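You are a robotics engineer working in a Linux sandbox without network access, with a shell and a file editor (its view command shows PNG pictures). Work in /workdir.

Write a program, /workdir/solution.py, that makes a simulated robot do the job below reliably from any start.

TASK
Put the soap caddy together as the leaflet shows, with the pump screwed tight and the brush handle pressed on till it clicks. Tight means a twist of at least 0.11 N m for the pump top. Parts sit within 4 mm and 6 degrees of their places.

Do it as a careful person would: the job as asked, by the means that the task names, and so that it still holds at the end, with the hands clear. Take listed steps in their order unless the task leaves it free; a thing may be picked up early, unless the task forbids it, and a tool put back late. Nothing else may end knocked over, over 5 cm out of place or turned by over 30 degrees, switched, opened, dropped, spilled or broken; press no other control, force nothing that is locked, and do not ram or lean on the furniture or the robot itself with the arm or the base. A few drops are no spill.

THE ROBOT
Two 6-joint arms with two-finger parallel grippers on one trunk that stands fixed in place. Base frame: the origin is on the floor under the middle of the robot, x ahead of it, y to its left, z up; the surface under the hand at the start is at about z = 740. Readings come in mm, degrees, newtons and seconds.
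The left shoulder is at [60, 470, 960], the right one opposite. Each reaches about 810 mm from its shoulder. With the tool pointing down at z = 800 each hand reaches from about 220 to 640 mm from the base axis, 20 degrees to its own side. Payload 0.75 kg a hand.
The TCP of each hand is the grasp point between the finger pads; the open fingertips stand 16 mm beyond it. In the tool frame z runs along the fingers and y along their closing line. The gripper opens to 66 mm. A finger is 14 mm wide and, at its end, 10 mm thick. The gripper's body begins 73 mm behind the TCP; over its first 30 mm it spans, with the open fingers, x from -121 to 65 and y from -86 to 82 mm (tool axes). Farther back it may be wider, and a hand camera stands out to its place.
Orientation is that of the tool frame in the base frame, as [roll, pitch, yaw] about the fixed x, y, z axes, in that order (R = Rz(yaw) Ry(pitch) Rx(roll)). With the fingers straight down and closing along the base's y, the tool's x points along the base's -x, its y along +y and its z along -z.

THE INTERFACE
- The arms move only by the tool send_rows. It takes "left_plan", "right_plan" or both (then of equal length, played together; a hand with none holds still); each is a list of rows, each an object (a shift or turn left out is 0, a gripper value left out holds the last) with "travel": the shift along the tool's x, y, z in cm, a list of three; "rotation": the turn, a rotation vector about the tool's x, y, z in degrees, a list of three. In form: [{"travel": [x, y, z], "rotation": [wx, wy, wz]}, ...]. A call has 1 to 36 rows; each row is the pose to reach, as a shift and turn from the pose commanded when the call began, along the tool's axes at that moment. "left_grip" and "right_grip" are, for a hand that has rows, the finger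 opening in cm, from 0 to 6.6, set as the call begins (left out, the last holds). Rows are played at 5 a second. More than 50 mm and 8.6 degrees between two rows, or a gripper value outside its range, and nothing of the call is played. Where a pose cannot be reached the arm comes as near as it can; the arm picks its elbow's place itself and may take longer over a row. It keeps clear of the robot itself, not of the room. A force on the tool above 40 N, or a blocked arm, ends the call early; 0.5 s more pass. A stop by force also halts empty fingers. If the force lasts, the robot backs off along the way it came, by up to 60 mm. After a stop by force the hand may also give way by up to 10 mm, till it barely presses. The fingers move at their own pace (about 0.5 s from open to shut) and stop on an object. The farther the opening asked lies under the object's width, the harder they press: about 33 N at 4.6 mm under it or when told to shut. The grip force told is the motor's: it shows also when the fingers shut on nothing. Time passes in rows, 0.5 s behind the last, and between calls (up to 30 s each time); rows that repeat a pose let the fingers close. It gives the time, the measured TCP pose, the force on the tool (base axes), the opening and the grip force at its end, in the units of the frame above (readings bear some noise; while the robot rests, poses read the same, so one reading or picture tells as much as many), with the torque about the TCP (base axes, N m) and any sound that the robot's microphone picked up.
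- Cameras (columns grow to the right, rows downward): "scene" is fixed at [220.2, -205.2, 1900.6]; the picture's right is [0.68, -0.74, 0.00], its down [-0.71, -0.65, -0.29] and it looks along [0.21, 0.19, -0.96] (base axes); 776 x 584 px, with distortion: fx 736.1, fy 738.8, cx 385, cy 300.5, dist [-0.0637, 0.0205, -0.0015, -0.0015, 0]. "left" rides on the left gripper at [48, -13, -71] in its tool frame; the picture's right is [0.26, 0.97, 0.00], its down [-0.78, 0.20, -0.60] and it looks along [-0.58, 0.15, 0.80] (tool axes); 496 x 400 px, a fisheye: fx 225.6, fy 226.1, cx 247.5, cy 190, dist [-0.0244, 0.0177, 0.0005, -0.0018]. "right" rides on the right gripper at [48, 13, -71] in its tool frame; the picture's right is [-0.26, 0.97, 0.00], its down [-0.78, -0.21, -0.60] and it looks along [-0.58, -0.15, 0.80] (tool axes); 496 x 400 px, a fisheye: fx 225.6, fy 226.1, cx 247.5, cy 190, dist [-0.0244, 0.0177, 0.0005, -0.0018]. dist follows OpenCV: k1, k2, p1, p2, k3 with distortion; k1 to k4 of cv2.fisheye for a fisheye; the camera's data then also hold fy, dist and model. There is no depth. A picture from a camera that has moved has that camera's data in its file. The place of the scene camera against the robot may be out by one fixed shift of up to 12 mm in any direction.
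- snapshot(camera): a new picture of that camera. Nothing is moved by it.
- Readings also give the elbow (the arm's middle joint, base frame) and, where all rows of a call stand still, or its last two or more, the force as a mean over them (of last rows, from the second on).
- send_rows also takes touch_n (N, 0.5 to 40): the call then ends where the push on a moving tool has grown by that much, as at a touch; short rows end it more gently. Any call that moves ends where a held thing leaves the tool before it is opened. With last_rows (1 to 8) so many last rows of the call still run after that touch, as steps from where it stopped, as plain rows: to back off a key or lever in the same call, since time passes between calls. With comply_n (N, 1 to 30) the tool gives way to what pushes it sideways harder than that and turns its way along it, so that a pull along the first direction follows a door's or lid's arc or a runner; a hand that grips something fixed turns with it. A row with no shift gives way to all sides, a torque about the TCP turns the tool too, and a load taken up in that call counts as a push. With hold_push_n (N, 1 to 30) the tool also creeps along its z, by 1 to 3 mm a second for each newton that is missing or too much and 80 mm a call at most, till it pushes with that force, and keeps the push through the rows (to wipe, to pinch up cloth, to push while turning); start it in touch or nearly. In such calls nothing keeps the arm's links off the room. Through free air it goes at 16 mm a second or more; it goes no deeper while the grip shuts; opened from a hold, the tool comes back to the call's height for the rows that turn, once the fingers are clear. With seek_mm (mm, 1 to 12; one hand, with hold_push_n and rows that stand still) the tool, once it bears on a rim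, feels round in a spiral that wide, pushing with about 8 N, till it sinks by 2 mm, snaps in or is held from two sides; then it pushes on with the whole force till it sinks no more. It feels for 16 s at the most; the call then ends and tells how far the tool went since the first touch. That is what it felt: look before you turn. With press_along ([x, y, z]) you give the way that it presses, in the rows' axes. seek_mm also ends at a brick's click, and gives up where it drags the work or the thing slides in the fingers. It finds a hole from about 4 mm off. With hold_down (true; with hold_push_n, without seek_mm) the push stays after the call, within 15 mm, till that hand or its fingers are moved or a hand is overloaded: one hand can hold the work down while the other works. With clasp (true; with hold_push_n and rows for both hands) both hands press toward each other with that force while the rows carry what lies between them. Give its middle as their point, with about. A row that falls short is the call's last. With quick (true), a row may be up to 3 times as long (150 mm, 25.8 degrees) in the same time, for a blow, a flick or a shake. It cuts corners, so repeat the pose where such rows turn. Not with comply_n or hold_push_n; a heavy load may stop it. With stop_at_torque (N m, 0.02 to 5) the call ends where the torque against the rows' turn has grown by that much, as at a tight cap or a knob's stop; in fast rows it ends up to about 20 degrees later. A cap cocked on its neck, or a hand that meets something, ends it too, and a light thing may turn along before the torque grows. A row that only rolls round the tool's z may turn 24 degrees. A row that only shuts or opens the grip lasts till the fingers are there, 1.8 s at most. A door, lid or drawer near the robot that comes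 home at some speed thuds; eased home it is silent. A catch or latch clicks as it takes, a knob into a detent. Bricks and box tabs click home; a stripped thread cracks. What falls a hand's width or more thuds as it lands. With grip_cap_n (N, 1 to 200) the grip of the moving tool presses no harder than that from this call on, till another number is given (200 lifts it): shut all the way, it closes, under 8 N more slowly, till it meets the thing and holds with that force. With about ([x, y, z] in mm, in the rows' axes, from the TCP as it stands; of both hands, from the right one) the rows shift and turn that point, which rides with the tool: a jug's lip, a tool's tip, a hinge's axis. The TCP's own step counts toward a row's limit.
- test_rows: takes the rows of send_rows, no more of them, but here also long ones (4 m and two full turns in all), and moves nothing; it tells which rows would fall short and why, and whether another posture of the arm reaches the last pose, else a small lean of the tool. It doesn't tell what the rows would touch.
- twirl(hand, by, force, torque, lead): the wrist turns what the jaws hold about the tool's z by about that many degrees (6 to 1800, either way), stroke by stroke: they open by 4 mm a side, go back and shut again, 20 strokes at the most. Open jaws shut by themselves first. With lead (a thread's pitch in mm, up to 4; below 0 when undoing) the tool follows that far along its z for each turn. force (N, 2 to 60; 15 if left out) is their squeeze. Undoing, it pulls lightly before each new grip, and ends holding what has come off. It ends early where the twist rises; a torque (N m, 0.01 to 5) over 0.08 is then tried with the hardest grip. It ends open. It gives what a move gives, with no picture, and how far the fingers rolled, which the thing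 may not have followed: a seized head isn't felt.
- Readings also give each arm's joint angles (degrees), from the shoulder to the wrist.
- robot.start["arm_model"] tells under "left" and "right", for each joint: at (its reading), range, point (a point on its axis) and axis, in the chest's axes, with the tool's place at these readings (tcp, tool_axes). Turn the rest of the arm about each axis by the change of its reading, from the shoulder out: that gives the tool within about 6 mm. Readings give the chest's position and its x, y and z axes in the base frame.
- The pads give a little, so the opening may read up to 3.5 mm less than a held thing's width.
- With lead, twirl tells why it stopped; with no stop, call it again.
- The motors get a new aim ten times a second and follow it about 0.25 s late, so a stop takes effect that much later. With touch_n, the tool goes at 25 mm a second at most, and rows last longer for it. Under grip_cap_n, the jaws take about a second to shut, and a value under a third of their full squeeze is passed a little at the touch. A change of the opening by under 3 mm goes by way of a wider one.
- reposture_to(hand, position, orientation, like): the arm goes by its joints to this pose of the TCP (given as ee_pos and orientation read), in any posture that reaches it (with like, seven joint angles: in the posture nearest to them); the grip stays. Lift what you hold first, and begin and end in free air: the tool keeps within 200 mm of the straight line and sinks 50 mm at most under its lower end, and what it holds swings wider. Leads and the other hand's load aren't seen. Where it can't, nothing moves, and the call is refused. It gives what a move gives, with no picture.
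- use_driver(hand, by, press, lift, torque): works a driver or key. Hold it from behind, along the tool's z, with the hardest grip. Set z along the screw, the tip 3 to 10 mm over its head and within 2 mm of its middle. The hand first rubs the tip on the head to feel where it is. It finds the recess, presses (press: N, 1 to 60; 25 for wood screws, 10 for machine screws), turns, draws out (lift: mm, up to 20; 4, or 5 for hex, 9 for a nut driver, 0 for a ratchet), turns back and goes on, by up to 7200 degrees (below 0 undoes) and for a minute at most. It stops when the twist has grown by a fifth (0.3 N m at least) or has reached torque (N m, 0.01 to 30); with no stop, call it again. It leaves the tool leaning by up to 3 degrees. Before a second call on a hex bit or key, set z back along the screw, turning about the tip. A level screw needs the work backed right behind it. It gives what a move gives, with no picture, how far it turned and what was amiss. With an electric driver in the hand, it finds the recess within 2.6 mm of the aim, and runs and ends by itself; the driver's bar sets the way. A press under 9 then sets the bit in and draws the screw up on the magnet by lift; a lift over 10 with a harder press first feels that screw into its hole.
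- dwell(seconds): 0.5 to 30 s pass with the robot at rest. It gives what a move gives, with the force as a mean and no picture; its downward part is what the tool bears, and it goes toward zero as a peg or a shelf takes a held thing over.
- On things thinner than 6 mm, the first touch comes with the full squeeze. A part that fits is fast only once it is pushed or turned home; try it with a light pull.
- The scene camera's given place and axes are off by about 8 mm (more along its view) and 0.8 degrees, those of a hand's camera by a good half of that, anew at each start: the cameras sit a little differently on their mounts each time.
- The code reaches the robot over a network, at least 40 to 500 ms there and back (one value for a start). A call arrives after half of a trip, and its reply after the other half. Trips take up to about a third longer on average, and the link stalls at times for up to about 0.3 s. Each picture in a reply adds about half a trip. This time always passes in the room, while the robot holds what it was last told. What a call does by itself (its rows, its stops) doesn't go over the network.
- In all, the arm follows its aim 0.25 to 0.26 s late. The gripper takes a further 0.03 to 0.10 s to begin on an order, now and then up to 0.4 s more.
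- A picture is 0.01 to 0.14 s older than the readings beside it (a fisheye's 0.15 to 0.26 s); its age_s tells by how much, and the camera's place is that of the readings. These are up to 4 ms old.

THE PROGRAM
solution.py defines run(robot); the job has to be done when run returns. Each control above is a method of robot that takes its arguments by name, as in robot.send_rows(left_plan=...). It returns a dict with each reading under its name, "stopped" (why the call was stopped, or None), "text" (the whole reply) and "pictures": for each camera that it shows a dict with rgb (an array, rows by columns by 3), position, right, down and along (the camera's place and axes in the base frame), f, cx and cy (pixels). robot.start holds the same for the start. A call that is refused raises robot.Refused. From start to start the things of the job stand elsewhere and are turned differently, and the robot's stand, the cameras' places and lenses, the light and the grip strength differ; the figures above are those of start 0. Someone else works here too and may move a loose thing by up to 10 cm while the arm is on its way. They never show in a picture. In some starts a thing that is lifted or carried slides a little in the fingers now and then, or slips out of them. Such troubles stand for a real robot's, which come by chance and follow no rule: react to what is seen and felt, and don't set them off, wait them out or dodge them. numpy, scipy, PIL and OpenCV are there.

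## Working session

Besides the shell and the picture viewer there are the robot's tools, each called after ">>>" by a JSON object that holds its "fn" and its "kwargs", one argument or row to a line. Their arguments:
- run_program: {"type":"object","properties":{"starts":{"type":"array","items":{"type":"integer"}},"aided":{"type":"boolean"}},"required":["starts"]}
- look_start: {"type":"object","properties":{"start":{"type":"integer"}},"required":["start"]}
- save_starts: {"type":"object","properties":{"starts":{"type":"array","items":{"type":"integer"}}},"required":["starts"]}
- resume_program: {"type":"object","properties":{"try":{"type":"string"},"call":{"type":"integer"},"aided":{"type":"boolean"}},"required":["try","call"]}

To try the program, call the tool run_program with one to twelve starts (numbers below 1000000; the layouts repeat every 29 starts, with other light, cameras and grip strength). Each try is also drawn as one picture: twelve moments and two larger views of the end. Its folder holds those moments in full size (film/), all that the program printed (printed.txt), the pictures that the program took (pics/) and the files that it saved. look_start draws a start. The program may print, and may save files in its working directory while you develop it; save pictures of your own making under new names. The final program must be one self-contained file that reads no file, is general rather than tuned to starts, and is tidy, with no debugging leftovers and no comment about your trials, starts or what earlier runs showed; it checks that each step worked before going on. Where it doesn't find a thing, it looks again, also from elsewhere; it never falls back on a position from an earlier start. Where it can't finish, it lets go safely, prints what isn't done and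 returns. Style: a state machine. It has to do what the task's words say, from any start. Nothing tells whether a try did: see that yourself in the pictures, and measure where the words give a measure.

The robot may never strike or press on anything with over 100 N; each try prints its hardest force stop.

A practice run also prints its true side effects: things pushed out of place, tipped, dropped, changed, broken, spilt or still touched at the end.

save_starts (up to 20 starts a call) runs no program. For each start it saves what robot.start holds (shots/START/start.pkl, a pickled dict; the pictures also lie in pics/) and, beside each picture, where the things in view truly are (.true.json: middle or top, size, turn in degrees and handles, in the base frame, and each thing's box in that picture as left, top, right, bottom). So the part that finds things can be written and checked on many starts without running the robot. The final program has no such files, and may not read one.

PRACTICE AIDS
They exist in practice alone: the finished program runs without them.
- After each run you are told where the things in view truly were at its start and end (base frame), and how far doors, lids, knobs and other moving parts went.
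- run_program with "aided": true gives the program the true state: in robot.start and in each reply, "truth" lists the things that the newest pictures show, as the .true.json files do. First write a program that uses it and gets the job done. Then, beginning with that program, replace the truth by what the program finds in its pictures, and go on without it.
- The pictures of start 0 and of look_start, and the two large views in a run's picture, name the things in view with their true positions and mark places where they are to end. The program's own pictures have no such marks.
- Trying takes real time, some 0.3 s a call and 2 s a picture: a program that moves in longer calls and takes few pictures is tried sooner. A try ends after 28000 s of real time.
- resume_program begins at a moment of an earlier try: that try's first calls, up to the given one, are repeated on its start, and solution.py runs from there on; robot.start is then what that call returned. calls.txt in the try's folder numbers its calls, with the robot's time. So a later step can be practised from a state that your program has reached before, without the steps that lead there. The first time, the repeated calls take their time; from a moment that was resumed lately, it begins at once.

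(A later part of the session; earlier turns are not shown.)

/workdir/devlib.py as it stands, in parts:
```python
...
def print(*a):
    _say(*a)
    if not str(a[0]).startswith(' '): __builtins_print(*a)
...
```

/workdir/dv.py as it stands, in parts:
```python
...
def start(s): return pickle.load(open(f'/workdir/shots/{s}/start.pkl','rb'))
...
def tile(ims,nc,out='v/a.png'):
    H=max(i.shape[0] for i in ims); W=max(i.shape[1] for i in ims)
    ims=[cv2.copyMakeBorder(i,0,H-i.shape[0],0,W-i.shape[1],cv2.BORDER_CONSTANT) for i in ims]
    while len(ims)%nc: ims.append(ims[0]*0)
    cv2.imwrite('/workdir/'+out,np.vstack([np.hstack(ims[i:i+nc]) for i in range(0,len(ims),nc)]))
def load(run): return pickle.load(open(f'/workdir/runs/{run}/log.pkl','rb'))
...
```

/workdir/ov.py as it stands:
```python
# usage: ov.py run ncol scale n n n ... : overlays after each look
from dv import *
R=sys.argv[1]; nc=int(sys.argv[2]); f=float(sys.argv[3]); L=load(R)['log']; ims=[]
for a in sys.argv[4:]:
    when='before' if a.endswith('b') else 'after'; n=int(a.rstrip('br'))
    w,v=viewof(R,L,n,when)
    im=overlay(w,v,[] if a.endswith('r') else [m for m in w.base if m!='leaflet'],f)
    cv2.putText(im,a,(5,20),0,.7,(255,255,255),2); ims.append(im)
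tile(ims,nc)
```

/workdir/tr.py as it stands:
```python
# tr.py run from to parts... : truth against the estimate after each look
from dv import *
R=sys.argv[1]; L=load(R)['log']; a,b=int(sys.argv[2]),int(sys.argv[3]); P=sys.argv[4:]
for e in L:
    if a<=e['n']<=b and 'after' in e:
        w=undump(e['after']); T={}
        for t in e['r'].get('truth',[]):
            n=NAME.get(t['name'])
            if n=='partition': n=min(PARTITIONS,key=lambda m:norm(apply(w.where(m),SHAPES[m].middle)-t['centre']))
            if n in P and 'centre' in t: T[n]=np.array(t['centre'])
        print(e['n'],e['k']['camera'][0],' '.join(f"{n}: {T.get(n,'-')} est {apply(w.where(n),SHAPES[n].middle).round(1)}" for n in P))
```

>>> {"fn": "save_starts", "kwargs": {
  "starts": [5140,5141,5142,5143,5144,5145,5146,5147,5148,5149,5150,5151,5152,5153,5154,5155,5156,5157,5158,5159]
}}

```text
shots/5140: start.pkl, pics/000_scene.true.json, pics/000_right.true.json, pics/000_left.true.json
shots/5141: start.pkl, pics/000_scene.true.json, pics/000_right.true.json, pics/000_left.true.json
shots/5142: start.pkl, pics/000_scene.true.json, pics/000_right.true.json, pics/000_left.true.json
shots/5143: start.pkl, pics/000_scene.true.json, pics/000_right.true.json, pics/000_left.true.json
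shots/5144: start.pkl, pics/000_scene.true.json, pics/000_right.true.json, pics/000_left.true.json
shots/5145: start.pkl, pics/000_scene.true.json, pics/000_right.true.json, pics/000_left.true.json
shots/5146: start.pkl, pics/000_scene.true.json, pics/000_right.true.json, pics/000_left.true.json
shots/5147: start.pkl, pics/000_scene.true.json, pics/000_right.true.json, pics/000_left.true.json
shots/5148: start.pkl, pics/000_scene.true.json, pics/000_right.true.json, pics/000_left.true.json
shots/5149: start.pkl, pics/000_scene.true.json, pics/000_right.true.json, pics/000_left.true.json
shots/5150: start.pkl, pics/000_scene.true.json, pics/000_right.true.json, pics/000_left.true.json
shots/5151: start.pkl, pics/000_scene.true.json, pics/000_right.true.json, pics/000_left.true.json
shots/5152: start.pkl, pics/000_scene.true.json, pics/000_right.true.json, pics/000_left.true.json
shots/5153: start.pkl, pics/000_scene.true.json, pics/000_right.true.json, pics/000_left.true.json
shots/5154: start.pkl, pics/000_scene.true.json, pics/000_right.true.json, pics/000_left.true.json
shots/5155: start.pkl, pics/000_scene.true.json, pics/000_right.true.json, pics/000_left.true.json
shots/5156: start.pkl, pics/000_scene.true.json, pics/000_right.true.json, pics/000_left.true.json
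shots/5157: start.pkl, pics/000_scene.true.json, pics/000_right.true.json, pics/000_left.true.json
shots/5158: start.pkl, pics/000_scene.true.json, pics/000_right.true.json, pics/000_left.true.json
shots/5159: start.pkl, pics/000_scene.true.json, pics/000_right.true.json, pics/000_left.true.json
```

```bash
cd /workdir && export OMP_NUM_THREADS=1 && python3 -c "
import json,glob,numpy as np,pickle
np.set_printoptions(precision=2,suppress=True,linewidth=200)
for s in list(range(100,140))+list(range(5140,5160)):
    j=json.load(open(f'shots/{s}/pics/000_scene.json')); r=pickle.load(open(f'shots/{s}/start.pkl','rb'))
    T=json.load(open(f'shots/{s}/pics/000_scene.true.json'))['things']
    d=[t for t in T if t['name']=='drip dish']
    print(s,s%29,np.round(j['position']).astype(int),round(j['f']),'chest',np.round(r['chest position']).astype(int),'dish',d and np.round(d[0]['centre']).astype(int),len([t for t in T if 'size' in t]))
"; df -h /workdir | tail -1
```

```text
100 13 [ 250   81 1724] 571 chest [  0   0 960] dish [360 -88 758] 11
101 14 [ 271  -97 1788] 610 chest [  0   0 960] dish [374 -97 758] 11
102 15 [  57  100 1800] 706 chest [  0   0 960] dish [319  -4 758] 13
103 16 [ 113   49 2061] 740 chest [  0   0 960] dish [350   2 758] 14
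104 17 [ 121   26 2046] 740 chest [  0   0 960] dish [368  -2 758] 12
105 18 [ -54   14 1995] 740 chest [  0   0 960] dish [373   1 758] 12
106 19 [ -27   71 2027] 740 chest [  0   0 960] dish [366  96 758] 14
107 20 [ 276   74 1781] 658 chest [  0   0 960] dish [422  29 758] 12
108 21 [ 304   94 1759] 589 chest [  0   0 960] dish [422 -81 758] 11
109 22 [ 246    6 1745] 576 chest [  0   0 960] dish [309 -14 758] 11
110 23 [ 209  215 1781] 603 chest [  0   0 960] dish [316 -26 758] 13
111 24 [  99  257 1739] 705 chest [  0   0 960] dish [354 104 758] 14
112 25 [ 200  243 1731] 590 chest [  0   0 960] dish [340  74 758] 16
113 26 [ 233  257 1702] 578 chest [  0   0 960] dish [330  98 758] 16
114 27 [ 261  102 1729] 526 chest [  0   0 960] dish [373   4 758] 12
115 28 [ 182 -272 1909] 714 chest [  0   0 960] dish [362  51 758] 11
116 0 [  12  -67 2204] 740 chest [  0   0 960] dish [365   6 758] 11
117 1 [ 183 -628 1389] 740 chest [  0   0 960] dish [321  90 758] 14
118 2 [ 251  281 1777] 597 chest [  0   0 960] dish [384  84 758] 12
119 3 [ 121  113 1751] 711 chest [  0   0 960] dish [407  53 758] 12
120 4 [ 252  -39 1722] 579 chest [  0   0 960] dish [334 -98 758] 14
121 5 [ 189  -38 1825] 618 chest [  0   0 960] dish [387  31 758] 11
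122 6 [  85 -145 2235] 740 chest [  0   0 960] dish [412  93 758] 11
123 7 [ 298   64 1739] 580 chest [  0   0 960] dish [392  70 758] 13
124 8 [ 234  260 1746] 583 chest [  0   0 960] dish [321 154 758] 12
125 9 [ 228 -190 1658] 549 chest [  0   0 960] dish [311  68 758] 11
126 10 [ 143   71 1674] 580 chest [  0   0 960] dish [357 -39 758] 11
127 11 [ 238   86 1714] 576 chest [  0   0 960] dish [362  56 758] 12
128 12 [ 299  260 1713] 549 chest [  0   0 960] dish [418  59 758] 11
129 13 [ 240  -46 1732] 596 chest [  0   0 960] dish [360 -88 758] 15
130 14 [ 112  109 2102] 740 chest [  0   0 960] dish [374 -97 758] 14
131 15 [  56  170 1789] 713 chest [  0   0 960] dish [319  -4 758] 11
132 16 [ -70   36 2004] 740 chest [  0   0 960] dish [350   2 758] 12
133 17 [ 249   20 1715] 562 chest [  0   0 960] dish [368  -2 758] 11
134 18 [ 111    1 2051] 740 chest [  0   0 960] dish [373   1 758] 14
135 19 [ 108 -759 1650] 514 chest [  0   0 960] dish [366  96 758] 11
136 20 [  48  246 2068] 740 chest [  0   0 960] dish [422  29 758] 13
137 21 [ 259  228 1716] 601 chest [  0   0 960] dish [422 -81 758] 13
138 22 [ 111   62 1715] 607 chest [  0   0 960] dish [309 -13 758] 15
139 23 [ 193  120 1794] 683 chest [  0   0 960] dish [316 -26 758] 15
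5140 7 [ 251  273 1705] 549 chest [  0   0 960] dish [392  69 758] 11
5141 8 [ 176  217 1739] 599 chest [  0   0 960] dish [321 153 758] 15
5142 9 [ 100   20 1891] 731 chest [  0   0 960] dish [311  68 758] 11
5143 10 [ 168  -71 2047] 740 chest [  0   0 960] dish [357 -39 758] 11
5144 11 [  39  -13 1854] 740 chest [  0   0 960] dish [362  56 758] 11
5145 12 [ 311  189 1733] 554 chest [  0   0 960] dish [418  59 758] 12
5146 13 [  62  170 2028] 740 chest [  0   0 960] dish [360 -88 758] 14
5147 14 [  67 -352 2064] 740 chest [  0   0 960] dish [374 -97 758] 11
5148 15 [ -39   50 2142] 740 chest [  0   0 960] dish [319  -4 758] 11
5149 16 [ 138  142 1695] 580 chest [  0   0 960] dish [350   2 758] 13
5150 17 [ 118  211 2037] 740 chest [  0   0 960] dish [368  -2 758] 12
5151 18 [ 274  102 1726] 573 chest [  0   0 960] dish [373   1 758] 13
5152 19 [ 105 -241 1889] 629 chest [  0   0 960] dish [366  96 758] 11
5153 20 [ 205  123 1762] 670 chest [  0   0 960] dish [422  29 758] 10
5154 21 [ 118 -138 1710] 578 chest [  0   0 960] dish [422 -81 758] 11
5155 22 [ 222   29 1742] 581 chest [  0   0 960] dish [309 -13 758] 14
5156 23 [ 190  724 1438] 613 chest [  0   0 960] dish [316 -26 758] 11
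5157 24 [ 160  174 1766] 695 chest [  0   0 960] dish [354 104 758] 13
5158 25 [  12  159 1684] 649 chest [  0   0 960] dish [340  74 758] 15
5159 26 [ 247  225 1710] 613 chest [  0   0 960] dish [330  98 758] 16
/dev/vda        252G  8.2G   73G  11% /
```

```bash
cd /workdir && export OMP_NUM_THREADS=1 && python3 -c "
from dv import *
ims=[cv2.imread(f) for f in ['shots/117/pics/000_scene.png','shots/135/pics/000_scene.png','shots/5156/pics/000_scene.png','runs/032_start86/pics/000_scene.png']]
tile(ims,2)
for s in (117,135,5156,31,0,100):
    r=start(s); print(s,r['left_ee_pos'],r['right_ee_pos'])
"; cat src/b_shape.py | sed -n 150,268p
```

```text
117 [319.5, 149.6, 1017.2] [339.3, -95.8, 1031.8]
135 [373.4, 185.2, 985.5] [358.8, -677.2, 1061.4]
5156 [339.5, 93.5, 1002.1] [412.6, -323.5, 1010.8]
31 [377.3, 177.7, 975.7] [336.0, -704.3, 992.4]
0 [329.7, 126.9, 1035.3] [326.1, -717.3, 1052.3]
100 [285.8, 42.9, 1081.3] [415.6, -355.6, 1041.6]
def grid_shape():
    s = Shape()
    s.box(BAMBOO, (-100, -28.9, 0), (100, 28.9, 8))
    return s.done()


def frame_shape():
    s = Shape()
    for u in SIDES:
        s.box(GREEN, (-100, u * 26.3, 0), (100, u * 28.9, 60), 0)
        s.box(GREEN, (u * 97.5, -28.9, 0), (u * 100, 28.9, 60), 0)
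        for z, (x, y) in itertools.product((0, 60), ((100, 28.9), (97.5, 26.3))):
            s.line((-x, u * y, z), (x, u * y, z))
            s.line((u * x, -y, z), (u * x, y, z))
        for v in SIDES:
            s.line((u * 100, v * 28.9, 0), (u * 100, v * 28.9, 60))
            for w in SIDES:
                s.box(GREEN, (u * SLOT_X + w * 3.3, v * 22.8, 0), (u * SLOT_X + w * 5.7, v * 26.3, 59.2), 0)
                s.line((u * SLOT_X + w * 3.3, v * 22.8, 59.2), (u * SLOT_X + w * 3.3, v * 26.3, 59.2))
    return s.done()


def partition_shape():
    s = Shape()
    s.box(BAMBOO, (-2.5, -25.5, 0), (2.5, 25.5, 74), 4)
    return s.done()


STAND_SLOTS = (pose((-50.1, 0, 8)), pose((-5.0, 0, 8)))


def stand_shape():
    s = Shape()
    s.box(BROWN, (-70, -30, 0), (70, 30, 7.7))
    post = pose((46.3, 0, 0))
    s.turned(BROWN, [(10.5, 7.7), (10.5, 82)], post)
    s.circle(10.5, 82, post)
    s.circle(4.6, 82, post)
    for slot, u in itertools.product(STAND_SLOTS, SIDES):
        s.box(BROWN, (slot[0, 3] + u * 3.3, -28, 7.7), (slot[0, 3] + u * 9.8, 28, 26), 0)
        s.line((slot[0, 3] + u * 9.8, -28, 26), (slot[0, 3] + u * 9.8, 28, 26))
    return s.done()


def bottle_shape():
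    s = Shape()
    s.turned(ORANGE, [(24.3, 0), (24.3, 83), (12.6, 93.6)])
    s.turned(ORANGE, [(10.8, 93.6), (10.8, 110)])
    for r, z in ((24.3, 0), (10.8, 110), (8.3, 110)):
        s.circle(r, z)
    s.circle(24.3, 83, smooth=True)
    return s.done()


def head_shape():
    s = Shape()
    s.turned(BRISTLE, [(20.5, 0), (20.5, 21)], step=0)
    s.turned(WOOD, [(23.85, 21), (23.85, 30.1)])
    s.turned(STEEL, [(4.6, 30.1), (4.6, 42)])
    for r, z in ((23.85, 21), (23.85, 30.1), (4.6, 42)):
        s.circle(r, z)
    return s.done()


def handle_shape():
    s = Shape()
    s.turned(RED, [(13.5, 0), (13.5, 8), (12.9, 16), (12.1, 23)])
    s.turned(RED, [(12.1, 23), (15.3, 30), (19.4, 36), (19.8, 42), (19.8, 48), (15.8, 53), (9.2, 55)], step=2)
    s.circle(13.5, 0)
    for r, z in ((19.4, 36), (19.8, 48), (15.8, 53), (9.2, 55)):
        s.circle(r, z, smooth=True)
    return s.done()


def rail_shape():
    s = Shape()
    bar = pose((0, 0, RAIL_BAR), rot_y(90))
    s.turned(WOOD, [(9, -56), (9, 56)], bar)
    for u in SIDES:
        leg = pose((u * SOCKET_X, 0, 0))
        s.turned(STEEL, [(3.8, 0), (3.8, RAIL_BAR - 12)], leg)
        s.turned(STEEL, [(3.8, u * 56), (3.8, u * 68)], bar)
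        s.turned(STEEL, [(4, -9), (4, 9)], pose((u * 75.5, 0, RAIL_BAR - 4.7), rot_y(-45 * u)), 0)
        s.circle(3.8, 0, leg)
        s.circle(9, u * 56, bar)
    return s.done()


def pump_shape():
    s = Shape()
    s.turned(WHITE, [(2.5, 0), (2.5, 57.4)])
    s.turned(BLACK, [(14.75, 57.4), (14.75, 75)])
    s.turned(STEEL, [(4.6, 75), (4.6, 89.9)])
    s.turned(BLACK, [(10.6, 89.9), (10.6, 100.3)])
    s.box(BLACK, (-3.7, -35.3, 94), (3.7, -10, 100.3), 4)
    for r, z in ((2.5, 0), (14.75, 57.4), (14.75, 75), (10.6, 89.9), (10.6, 100.3)):
        s.circle(r, z)
    return s.done()


def leaflet_shape():
    s = Shape(berth=6)
    corners = [(-210, 0, 2.5), (210, 0, 2.5), (210, 147, 263.5), (-210, 147, 263.5)]
    s.solid(CREAM, corners + [(x, y + 3, z) for x, y, z in corners])
    for a, b in zip(corners, corners[1:] + corners[:1]):
        s.line(a, b, 12)
    drawings = {GREEN: ([(18, 238), (30, 246), (79, 229), (69, 206), (18, 222)], [(-62, 52), (5, 38), (-4, 24), (-62, 40)],
                        [(3, 145), (68, 122), (59, 108), (3, 122)]),
                BAMBOO: ([(100, 22), (150, 22), (150, 51), (100, 51)], [(-90, 234), (-81, 242), (-19, 220), (-27, 211)]),
                RED: ([(158, 27), (178, 27), (178, 47), (158, 47)],)}
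    for material, outlines in drawings.items():
        for outline in outlines:
            s.solid(material, [(x, 0.491 * up - proud, 2.5 + 0.871 * up) for x, up in outline for proud in (0, 1)])
    return s.done()


SHAPES = {"leaflet": leaflet_shape(), "dish": dish_shape(), "grid": grid_shape(), "frame": frame_shape(),
          "stand": stand_shape(), "partition 1": partition_shape(), "partition 2": partition_shape(), "bottle": bottle_shape(),
          "head": head_shape(), "handle": handle_shape(), "rail": rail_shape(), "pump": pump_shape()}
```

View /workdir/v/a.png

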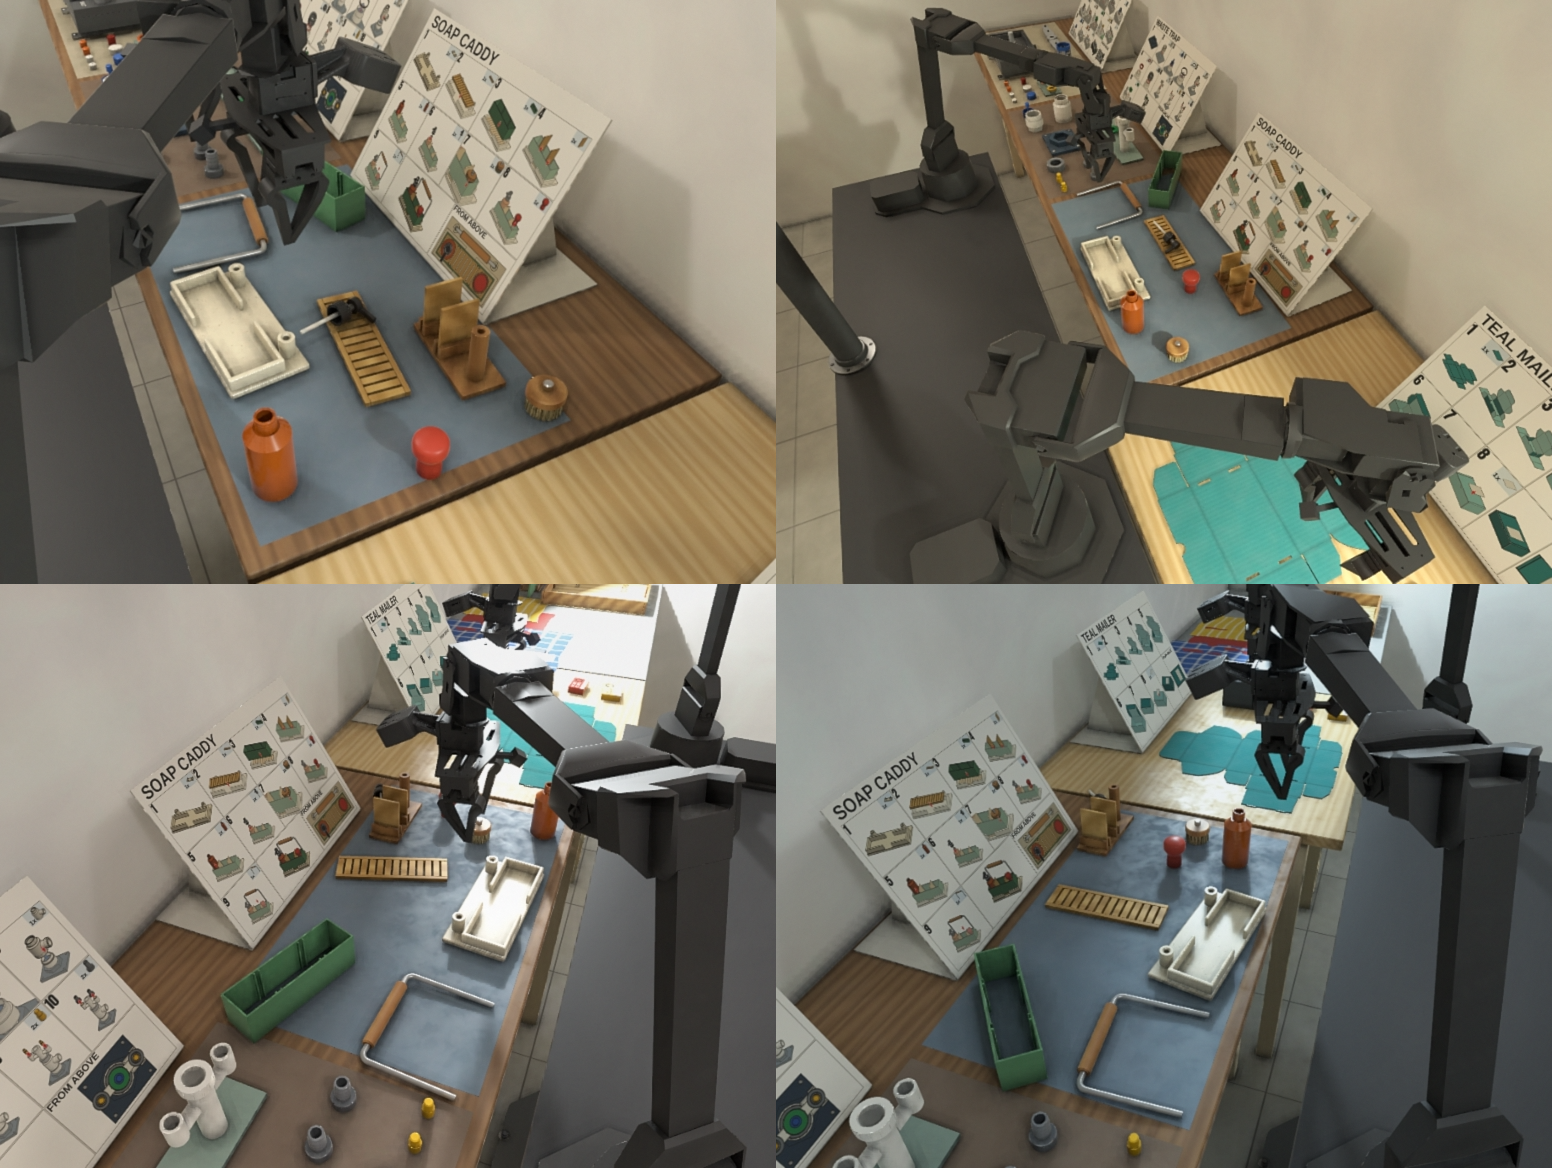

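```bash
cd /workdir && awk '/approach pump/{p=1} p' runs/032_start64/trace.txt | grep -v -E '^    arrive' | cut -c1-220 | head -120
```

```text
18 approach pump t=82 real=258 left cost 2.4 z [1.  0.3 0.2] at [-6.2 -1.7 64.9] w 29.5 to None False
   look 20 left 3.9s pump 0.92/0 dish 0.97/2 frame 0.95/0 grid 1.00/3 rail 0.96/6 stand 0.84/1
   look 22 left 3.2s pump 0.92/1 dish 0.90/2 grid 0.93/2 frame 0.96/0 rail 0.99/1
   look 24 left 4.5s pump 0.96/2 dish 0.74/2 grid 0.98/1 frame 0.98/0 rail 0.84/0
24 grip pump t=107 real=290
  width 29.3 of 29.5 [ 0.8 -1.6  0.4  0.4 -0.   0.4]
27 lift pump t=114 real=295
   look 29 left 2.3s pump 0.95/3 dish 0.78/1 grid 0.96/8 frame 0.97/6 rail 0.84/1
  slid [-3.  -2.8  1.7 -2.1  0.8  0.5] sunk 25.733717282521187 23.918306827716922
29 carry pump t=116 real=302
30 insert pump t=123 real=310
   look 31 left 3.8s pump 0.94/1 frame 0.99/2 dish 0.67/4 grid 1.00/7 rail 0.92/2 stand 0.90/2 p1 0.98/3
33 press pump t=128 real=323
34 release pump t=130 real=325
38 check pump t=135 real=330
   look 39 left 3.8s pump 0.87/3 frame 0.98/3 dish 0.66/0 grid 0.98/3 rail 0.92/0 stand 0.87/0 bottle 0.83/1 p1 0.96/2
  placed pump [-95.2 161.8 -41.5 105.3  36.7  78.6]
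39 choose pump t=135 real=336
40 approach grid t=135 real=368 left cost 14.5 z [ 0.3 -0.4 -0.9] at [-25.3  11.9  26. ] w 0 to None False
   look 42 left 4.3s grid 1.00/1 dish 0.68/0 frame 0.97/8 stand 0.80/3 p1 0.94/0 pump 0.87/1 p2 0.86/1
   look 44 left 1.9s grid 1.00/2 stand 0.83/1 frame 0.95/1 dish 0.70/4 p1 0.94/1
   look 46 left 2.3s grid 1.00/1 stand 0.90/0 dish 0.68/3 frame 1.00/1
46 grip grid t=160 real=396
48 drag grid t=164 real=400
In drag: the left arm doesn't reach
49 recover grid t=166 real=401
53 choose grid t=172 real=406
54 approach grid t=172 real=440 left cost 15.7 z [ 0.  -0.5 -0.9] at [-20.1  13.8  26. ] w 0 to None False
   look 57 left 2.1s grid 1.00/1 dish 0.69/1 rail 1.00/0 stand 0.86/3 pump 0.91/0 p1 1.00/1 p2 0.83/0 bottle 0.81/1
   look 59 left 1.6s grid 1.00/4 dish 0.77/0 stand 0.81/1 frame 0.91/2
   look 61 left 1.2s grid 1.00/1 dish 0.68/1 stand 0.85/2 pump 0.69/1
61 grip grid t=202 real=469
65 drag grid t=211 real=477
70 check grid t=222 real=487
   look 71 left 2.8s grid 0.99/4 dish 0.65/0 frame 0.89/2 rail 1.00/1
  placed grid [ -9.7 194.4 -10.2   0.6  -0.2 -68.5]
71 choose grid t=222 real=491
72 approach grid t=222 real=564 left cost 15.5 z [ 0.4  0.  -0.9] at [-66.7   0.   17.7] w 57.8 to None True
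   look 75 left 0.9s grid 1.00/1 dish 0.76/0 pump 0.94/1 rail 0.99/1 bottle 0.82/1
   look 77 left 1.1s grid 1.00/1 dish 0.72/1 pump 0.84/4 rail 0.91/0
   look 79 left 2.4s grid 1.00/1 dish 0.77/2 pump 0.81/2
79 grip grid t=261 real=601
  width 56.8 of 57.8 [ 1.3  0.6  0.7 -0.2  0.2 -0.1]
83 lift grid t=270 real=607
   look 85 left 2.6s grid 0.97/0 dish 0.75/1 pump 0.79/1
  slid [-1.2 -0.4 -0.   0.4  0.1 -0.3] sunk 10.678746048300475 11.348288336235655
85 carry grid t=272 real=614
   look 88 left 2.9s grid 0.99/0 rail 0.99/1 dish 0.92/3 frame 0.97/1
88 approach grid t=284 real=637 right cost 1.9 z [-0.6  0.  -0.8] at [ 2.6  0.  16.2] w 57.8 to dish False
   look 90 right 1.8s grid 0.95/2 dish 0.98/0 frame 0.91/2 rail 0.94/0
   look 92 right 1.5s grid 0.99/1 dish 0.98/0 frame 0.98/2
92 grip grid t=295 real=656
  width 56.9 of 57.8 [-0.3  0.1  0.8 -0.2  0.  -0.2]
99 lift grid t=308 real=671
   look 100 right 2.1s grid 0.98/1 dish 0.98/1
  slid [-0.5  0.4 -1.  -0.5  0.3  0.2] sunk 14.351957205749503 17.378932422892227
100 carry grid t=308 real=675
101 watch grid t=313 real=686
102 insert grid t=329 real=717
   look 103 right 3.5s grid 0.96/0 dish - pump 0.77/1 frame 0.92/4
   look 104 left 3.8s dish 0.89/1 grid 0.90/4 pump 0.88/1 rail 1.00/1 stand 0.85/3 frame 0.96/0
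   look 107 right 1.6s grid 0.96/2 dish 0.93/3 pump 0.83/1
   look 108 left 3.3s grid 0.88/4 dish 0.91/1 pump 0.86/0 rail 1.00/0 stand 0.86/1 frame 0.95/0
  hover [-0.9  1.  23.2  0.  -0.2 -0.1] [0.3 0.2 0.2 0.4 0.1 0.1]
  settled [-0.2  0.6 21.6  0.1  0.2  0.1]
  lowered 3.0 [ 0.6 -0.3  1.6  0.  -0.2 -0.1]
  lowered 0.0 [-0.1 -0.6 -0.7 -0.1 -0.  -0.1]
111 press grid t=345 real=758
   look 113 right 0.8s dish 0.91/1 grid 0.95/0
   look 114 left 3.3s dish 0.93/0 pump 0.88/0 grid 0.85/0 rail 1.00/0 stand 0.83/0 frame 0.99/0
  pressed [-0.4 -0.1 -0.7 -0.   0.  -0.3] [-3.6, -5.6, 12.1] 0
114 release grid t=347 real=767
118 check grid t=354 real=776
   look 119 right 1.4s grid 0.95/0 dish 0.97/1 frame 0.97/1 rail 0.96/0
   look 120 left 1.7s grid 0.85/3 dish 0.92/0 pump 0.86/0 rail 1.00/0 stand 0.86/0 frame 0.97/0
  placed grid [-1.   0.2 -1.  -0.  -0.1 -0.3]
120 choose grid t=354 real=783
121 approach frame t=354 real=794 left cost 0.6 z [-0.1  0.  -1. ] at [ 0.6  0.  46.5] w 57.8 to dish False
   look 123 left 0.7s frame 0.96/1 dish 0.89/1 rail 1.00/2
   look 125 left 1.3s frame 0.98/1 rail 1.00/0 dish 0.90/0
   look 127 left 2.6s frame 0.98/1 rail 0.99/0 dish 0.71/1
127 grip frame t=371 real=814
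  width 57.7 of 57.8 [-0.4  0.7 -1.6 -0.4  0.  -0.3]
130 lift frame t=378 real=821
   look 132 left 1.5s frame 0.97/0 rail 1.00/0 dish 0.59/1
  slid [-0.3  0.1 -1.8  0.2  0.2 -0.1] sunk 30.897850046702217 32.70426870548754
132 carry frame t=380 real=826
134 watch frame t=392 real=842
135 insert frame t=422 real=932
   look 136 left 4.4s frame 0.91/0 dish 0.94/1 grid 0.93/5 pump 0.93/0 stand 0.71/0 p2 0.79/3
   look 137 right 4.3s dish 0.88/3 frame 0.97/3 bottle 0.90/1 stand 0.86/1 p2 0.95/3 p1 0.90/1
   look 140 left 2.3s frame 0.90/0 grid 0.87/2 stand 0.80/1 pump 0.89/1 bottle 0.91/1
   look 141 right 2.7s frame 0.94/2 dish 0.84/2 bottle 0.86/0 stand 0.86/0 p2 0.92/0 p1 0.91/0
  hover [ 0.4 -0.1 13.1 -0.  -0.3 -0.4] [0.3 0.3 0.3 0.2 0.1 0.2]
  settled [ 0.2  0.6 12.7  0.1 -0.2  0.1]
  lowered -4.0 [ 0.3  0.7 -0.6  0.1 -0.2 -0. ]
143 press frame t=437 real=965
   look 145 left 4.3s frame 0.93/0 stand 0.81/1 pump 0.90/1 bottle 0.94/0
   look 146 right 5.8s dish 0.89/1 frame 0.84/1 bottle 0.85/0 stand 0.87/0 p2 0.91/0 p1 0.92/0
  pressed [ 0.3  0.5 -0.8 -0.1 -0.2 -0.1] [1.1, -0.6, 6.5] 0
146 release frame t=439 real=981
150 check frame t=448 real=987
   look 151 left 3.6s frame 0.94/0 dish 0.99/1 stand 0.76/0 pump 0.94/2 bottle 0.94/1 p2 0.75/2
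   look 152 right 3.8s frame 0.87/1 dish 0.86/0 bottle 0.85/0 stand 0.88/0 p2 0.95/0 p1 0.94/0
  placed frame [-0.1  0.3 -0.1 -0.2  0.2  0.2]
152 choose frame t=448 real=998
153 approach partition 1 t=448 real=1010 right cost 4.1 z [-0.7  0.  -0.7] at [12.6  0.  78.3] w 51 to frame False
   look 155 right 5.7s p1 0.98/1 dish 0.92/1 frame 0.97/0 p2 0.94/2 pump 0.79/2 rail 0.98/3 handle 0.96/0
   look 157 right 4.5s p1 0.98/0 dish 0.91/1 frame 0.96/1 p2 0.96/1 stand 0.91/1 pump 0.76/1 handle 0.98/0
   look 159 right 4.2s p1 0.97/0 dish 0.90/1 p2 0.98/4 stand 0.98/2 frame 0.98/1 pump 0.66/0 handle 0.99/1 rail 0.96/3
159 grip partition 1 t=470 real=1046
  width 49.9 of 51 [-0.7  0.9  0.   0.1 -0.1 -0. ]
162 lift partition 1 t=476 real=1053
   look 164 right 1.7s p1 0.97/1 dish 0.93/0 p2 0.95/1 pump 0.78/1 frame 0.98/0 rail 0.97/0 handle 0.95/1
  slid [-0.   0.6  0.3  0.1 -0.3 -0.4] sunk 6.710027561513904 6.560758761669298
164 carry partition 1 t=478 real=1059
166 watch partition 1 t=489 real=1073
167 insert partition 1 t=498 real=1092
   look 168 right 3.3s p1 0.86/6 frame 0.98/1 pump 0.90/1 dish 0.96/0
   look 169 left 5.5s frame 0.93/1 p1 0.76/3 dish 0.95/4 rail 0.98/5 stand 0.72/1
```

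```bash
cd /workdir && awk '/approach bottle/{p=1} p' runs/032_start64/trace.txt | grep -v -E '^    arrive' | cut -c1-200 | awk '/approach pump/{p=1} p' | head -70
```

```text
263 approach pump t=694 real=1499 left cost 1.4 z [ 1.   0.  -0.2] at [-6.4  0.  67.1] w 29.5 to bottle False
   look 265 left 1.3s pump 0.96/1 dish 0.76/1 stand 0.81/0 rail 1.00/1 frame 0.98/2
   look 267 left 1.3s pump 0.96/1 dish 0.75/1 stand 0.81/0 rail 0.99/0 frame 0.67/1
   look 269 left 2.2s pump 0.96/1 dish 0.75/1 stand 0.81/0 rail 0.99/0
269 grip pump t=716 real=1519
  width 28.7 of 29.5 [-1.3 -0.8  2.9  0.1  0.2  0.1]
274 lift pump t=727 real=1525
   look 276 left 1.4s pump 0.98/1 dish 0.68/1 rail 0.98/0 stand 0.94/1
  slid [-3.3 -0.9 -0.  -0.8  0.3  0. ] sunk 26.221804010088647 23.314545172593835
276 carry pump t=729 real=1529
277 watch pump t=737 real=1535
279 insert pump t=766 real=1592
   look 280 left 0.2s pump 0.89/2 bottle -
   look 281 right 1.4s pump 0.83/2 bottle 0.89/2 frame 0.80/5 dish 0.79/6 rail 0.97/3 stand 0.85/2 p2 0.99/2 p1 0.99/1
   look 284 left 0.3s pump 0.90/1
   look 285 right 2.8s pump 0.78/1 frame 0.82/2 dish 0.79/2 rail 0.98/1 stand 0.84/0 bottle 0.85/1 p2 0.99/0 p1 0.99/1
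  hover [-0.8  0.1 67.5 -0.3  0.1  0. ] [0.4 1.  0.4 0.5 0.3 3.1]
  settled [-0.9  0.4 65.4 -0.1  0.3  0. ]
  lowered 48.5 [ 0.2  1.9 48.2 -0.  -0.2  0. ]
  lowered 35.8 [-0.1 -1.  34.9 -0.2 -0.  -0. ]
  lowered 23.2 [ 0.3 -0.9 22.5 -0.1 -0.1 -0. ]
  lowered 10.5 [ 0.5 -0.7 10.6 -0.1 -0.1 -0. ]
   look 291 left 1.1s pump 0.90/0 frame 0.91/3 bottle 0.64/3 p2 0.95/1
   look 292 right 2.0s pump 0.80/5 frame 0.88/2 dish 0.79/2 stand 0.85/0 rail 0.96/2 p2 0.97/0 p1 1.00/1 bottle 0.88/0
  hover [-0.4 -1.  12.1 -0.4  0.4  0. ] [0.4 0.6 0.3 0.3 0.3 3. ]
  settled [ 0.6  0.   9.1 -0.2 -0.2 -0. ]
  lowered -4.0 [-2.8  0.8  0.8  0.2  0.9  0. ]
295 press pump t=793 real=1632
   look 297 left 0.8s frame 0.91/2 pump 0.89/1 bottle 0.65/3 p2 0.94/1 p1 0.89/2
   look 298 right 0.9s frame 0.86/0 dish 0.76/0 pump 0.78/2 stand 0.84/0 p2 0.97/1 p1 0.99/0
  pressed [-3.9  1.5  0.5  0.4  1.6  0. ] [-1.4, 0.2, 9.7] 0
   look 300 left 3.4s frame 0.90/0 pump 0.86/1 bottle 0.63/3 p2 0.95/1 p1 0.86/1
   look 301 right 3.2s frame 0.86/0 dish 0.75/0 pump 0.76/1 stand 0.86/0 p2 0.99/0 p1 0.98/0
  pressed [-4.3  1.7  0.3  0.4  2.1  0. ] [-0.6, -0.3, 16.1] 0
In press: the pump doesn't go home
301 recover pump t=799 real=1655
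   look 304 left 0.4s pump 0.58/1
   adopt pump [0.56] [0. 0. 0. 0. 0. 0.]
   adopt pump [0.56, 0.56, 0.54, 0.56, 0.46] [0. 0. 0. 0. 0. 0.]
In recover: the pump isn't where it should be
304 recover pump t=808 real=1676
309 choose pump t=821 real=1691
309 seek pump t=821 real=1691
   look 314 left 1.4s frame 0.87/1 dish 0.90/1 stand 0.92/1 rail 0.99/0 bottle 0.19/0 p2 0.98/0 p1 0.85/0
   adopt pump [0.33, 0.51, 0.46, 0.51, 0.48, 0.45] [-81.  -22.8 102.9 -18.2  -4.4 126.8]
   look 317 left 2.4s frame 0.82/1 dish 0.87/0 rail 0.97/2 bottle 0.25/0 stand 0.65/0
   look 318 right 1.5s frame 0.93/0 dish 0.90/5 stand 0.89/1 rail 0.96/0 bottle 0.25/0 p2 0.90/2
   adopt pump [0.33, 0.38, 0.39, 0.38, 0.37, 0.39] [ -64.8   60.     9.1   49.5 -163.4  -18.5]
   look 321 left 1.7s frame 0.83/1 dish 0.90/1 rail 0.99/2 stand 0.72/1 bottle 0.23/1 grid 0.87/3
   look 322 right 1.9s dish 0.87/2 frame 0.84/6 rail 0.97/1 bottle 0.20/0 stand 0.93/4 p1 0.84/0
   adopt pump [0.19, 0.32, 0.33, 0.32, 0.32, 0.31] [0. 0. 0. 0. 0. 0.]
   look 325 left 2.0s frame 0.83/1 dish 0.87/1 stand 0.97/1 rail 0.98/0 p1 0.87/1 p2 0.99/1
   adopt pump [0.25, 0.48, 0.48, 0.4, 0.33, 0.43] [-81.  -22.8 102.9 -18.2  -4.4 126.8]
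   look 328 left 3.5s dish 0.83/2 frame 0.90/3 bottle 0.12/0 rail 0.96/3 p1 0.87/2
   look 329 right 4.1s frame 0.85/0 dish 0.90/8 p2 0.90/2 p1 0.74/0
   adopt pump [0.32, 0.19, 0.44, 0.2, 0.44, 0.4] [ -64.8   60.     9.1   49.5 -163.4  -18.5]
   look 331 left 2.8s frame 0.90/1 dish 0.88/7 rail 0.98/0 bottle 0.24/2 p1 0.82/1
   adopt pump [0.2, 0.34, 0.37, 0.33, 0.31, 0.31] [0. 0. 0. 0. 0. 0.]
Giving up: the pump isn't to be found
331 finish pump t=978 real=2009
Not done: pump, head, handle, rail.
```

```bash
cd /workdir && export OMP_NUM_THREADS=1 && python3 tr.py 032_start64 279 320 pump bottle frame; python3 -c "
from dv import *
L=load('032_start64')['log']
for e in L:
    if 285<e['n']<312 and e['name']!='snapshot': print(e['n'],e['name'],len(e['k'].get('left_plan',[])),{k:v for k,v in e['k'].items() if 'plan' not in k},e['r']['left_ee_pos'],e['r']['left_wrist_force'],e['r']['left_gripper_width'],e['r'].get('heard'),e['r']['stopped'])
"; python3 ov.py 032_start64 3 1.05 291 292 298 301 304r 304
```

```text
280 l pump: [389. 157. 960.] est [386.9 154.3 960.9] bottle: [399. 164. 813.] est [393.8 162.2 813.3] frame: [398.  92. 788.] est [393.9  92.  788.2]
281 r pump: [389. 157. 960.] est [384.4 157.3 960.1] bottle: [399. 164. 813.] est [395.  162.8 813.6] frame: [398.  92. 788.] est [394.5  91.8 788.2]
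284 l pump: [393. 155. 924.] est [387.9 155.1 923.8] bottle: [399. 164. 813.] est [395.  162.8 813.6] frame: [398.  92. 788.] est [394.5  91.8 788.2]
285 r pump: [393. 155. 924.] est [388.1 155.5 923.7] bottle: [399. 164. 813.] est [395.1 163.  813.6] frame: [398.  92. 788.] est [394.6  91.9 788.1]
291 l pump: [392. 156. 867.] est [388.6 156.6 868.9] bottle: [399. 164. 813.] est [395.1 163.1 813.6] frame: [398.  92. 788.] est [394.6  91.9 788.1]
292 r pump: [392. 156. 867.] est [388.5 156.7 868.4] bottle: [399. 164. 813.] est [395.4 163.1 813.7] frame: [398.  92. 788.] est [394.8  91.9 788.2]
297 l pump: [393. 154. 856.] est [390.3 153.5 857.1] bottle: [400. 162. 813.] est [395.4 163.2 813.7] frame: [398.  92. 788.] est [394.7  92.  788.2]
298 r pump: [393. 154. 856.] est [389.9 153.8 856.8] bottle: [400. 162. 813.] est [395.4 163.1 813.7] frame: [398.  92. 788.] est [394.7  91.9 788.2]
300 l pump: [393. 154. 856.] est [390.2 153.5 856.8] bottle: [400. 162. 813.] est [395.4 163.2 813.7] frame: [398.  92. 788.] est [394.6  92.  788.2]
301 r pump: [393. 154. 856.] est [389.9 153.7 856.5] bottle: [400. 162. 813.] est [395.4 163.1 813.6] frame: [398.  92. 788.] est [394.7  91.9 788.1]
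304 l pump: [393. 154. 928.] est [389.8 153.6 928.8] bottle: [399. 162. 885.] est [395.4 163.1 813.6] frame: [398.  92. 788.] est [394.7  91.9 788.1]
314 l pump: [ 36. 422.  18.] est [390.6 154.6 918.3] bottle: [ 80. 418.  25.] est [395.3 163.5 813.6] frame: [398.  93. 788.] est [394.6  92.2 788.1]
317 l pump: [ 36. 422.  18.] est [390.6 154.6 918.3] bottle: [ 80. 418.  25.] est [395.2 163.3 813.6] frame: [398.  93. 788.] est [394.6  92.1 788.1]
318 r pump: [ 36. 422.  18.] est [390.6 154.6 918.3] bottle: [ 80. 418.  25.] est [395.1 163.8 813.7] frame: [398.  93. 788.] est [394.5  92.6 788.1]
286 send_rows 8 {} [384.0, 157.6, 946.2] [0.2, -0.3, 1.6] 28.7 None None
287 send_rows 5 {} [382.9, 156.6, 929.3] [-1.5, 0.4, 1.3] 28.7 None None
288 send_rows 4 {} [384.3, 158.7, 916.1] [-1.6, 0.0, 1.7] 28.7 None None
289 send_rows 4 {} [384.0, 158.8, 903.8] [-0.3, 1.5, 2.2] 28.7 None None
290 send_rows 4 {} [383.8, 158.6, 892.0] [-0.6, 1.3, 2.8] 28.7 None None
293 send_rows 8 {} [383.0, 158.5, 887.1] [-1.6, 0.9, 2.3] 28.7 None None
294 send_rows 8 {} [383.3, 158.0, 889.1] [-2.4, 0.4, 2.1] 28.7 None None
295 send_rows 4 {} [384.8, 156.7, 880.9] [-1.9, 3.2, 6.3] 28.7 None None
296 send_rows 5 {} [384.7, 156.7, 880.7] [-1.4, 0.2, 9.7] 28.6 None None
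299 send_rows 7 {} [384.3, 156.7, 880.4] [-0.6, -0.3, 16.1] 28.6 None None
302 dwell 0 {'seconds': 1} [384.4, 156.6, 880.4] [-0.5, 0.4, 14.9] 28.6 None None
303 send_rows 14 {} [384.4, 157.1, 952.9] [2.1, -1.8, -3.6] 28.6 None None
305 dwell 0 {'seconds': 1} [383.9, 157.6, 953.0] [1.0, -1.8, -3.1] 28.6 None None
306 send_rows 3 {} [385.1, 158.0, 942.6] [-1.9, -0.2, 0.7] 28.6 None None
307 send_rows 1 {} [384.8, 158.2, 941.9] [0.0, -0.4, -0.8] 28.6 None None
308 send_rows 1 {'left_grip': 4.16} [384.8, 157.8, 943.3] [-0.7, 0.1, 0.3] 41.3 None None
309 send_rows 9 {} [346.9, 196.7, 951.0] [2.2, -2.2, -2.2] 41.4 None None
310 send_rows 25 {} [306.3, 471.4, 979.5] [0.2, 0.1, 2.2] 41.4 thud, thud None
311 send_rows 0 {} [305.8, 471.3, 978.7] [0.3, 0.1, 0.8] 41.4 None None
```

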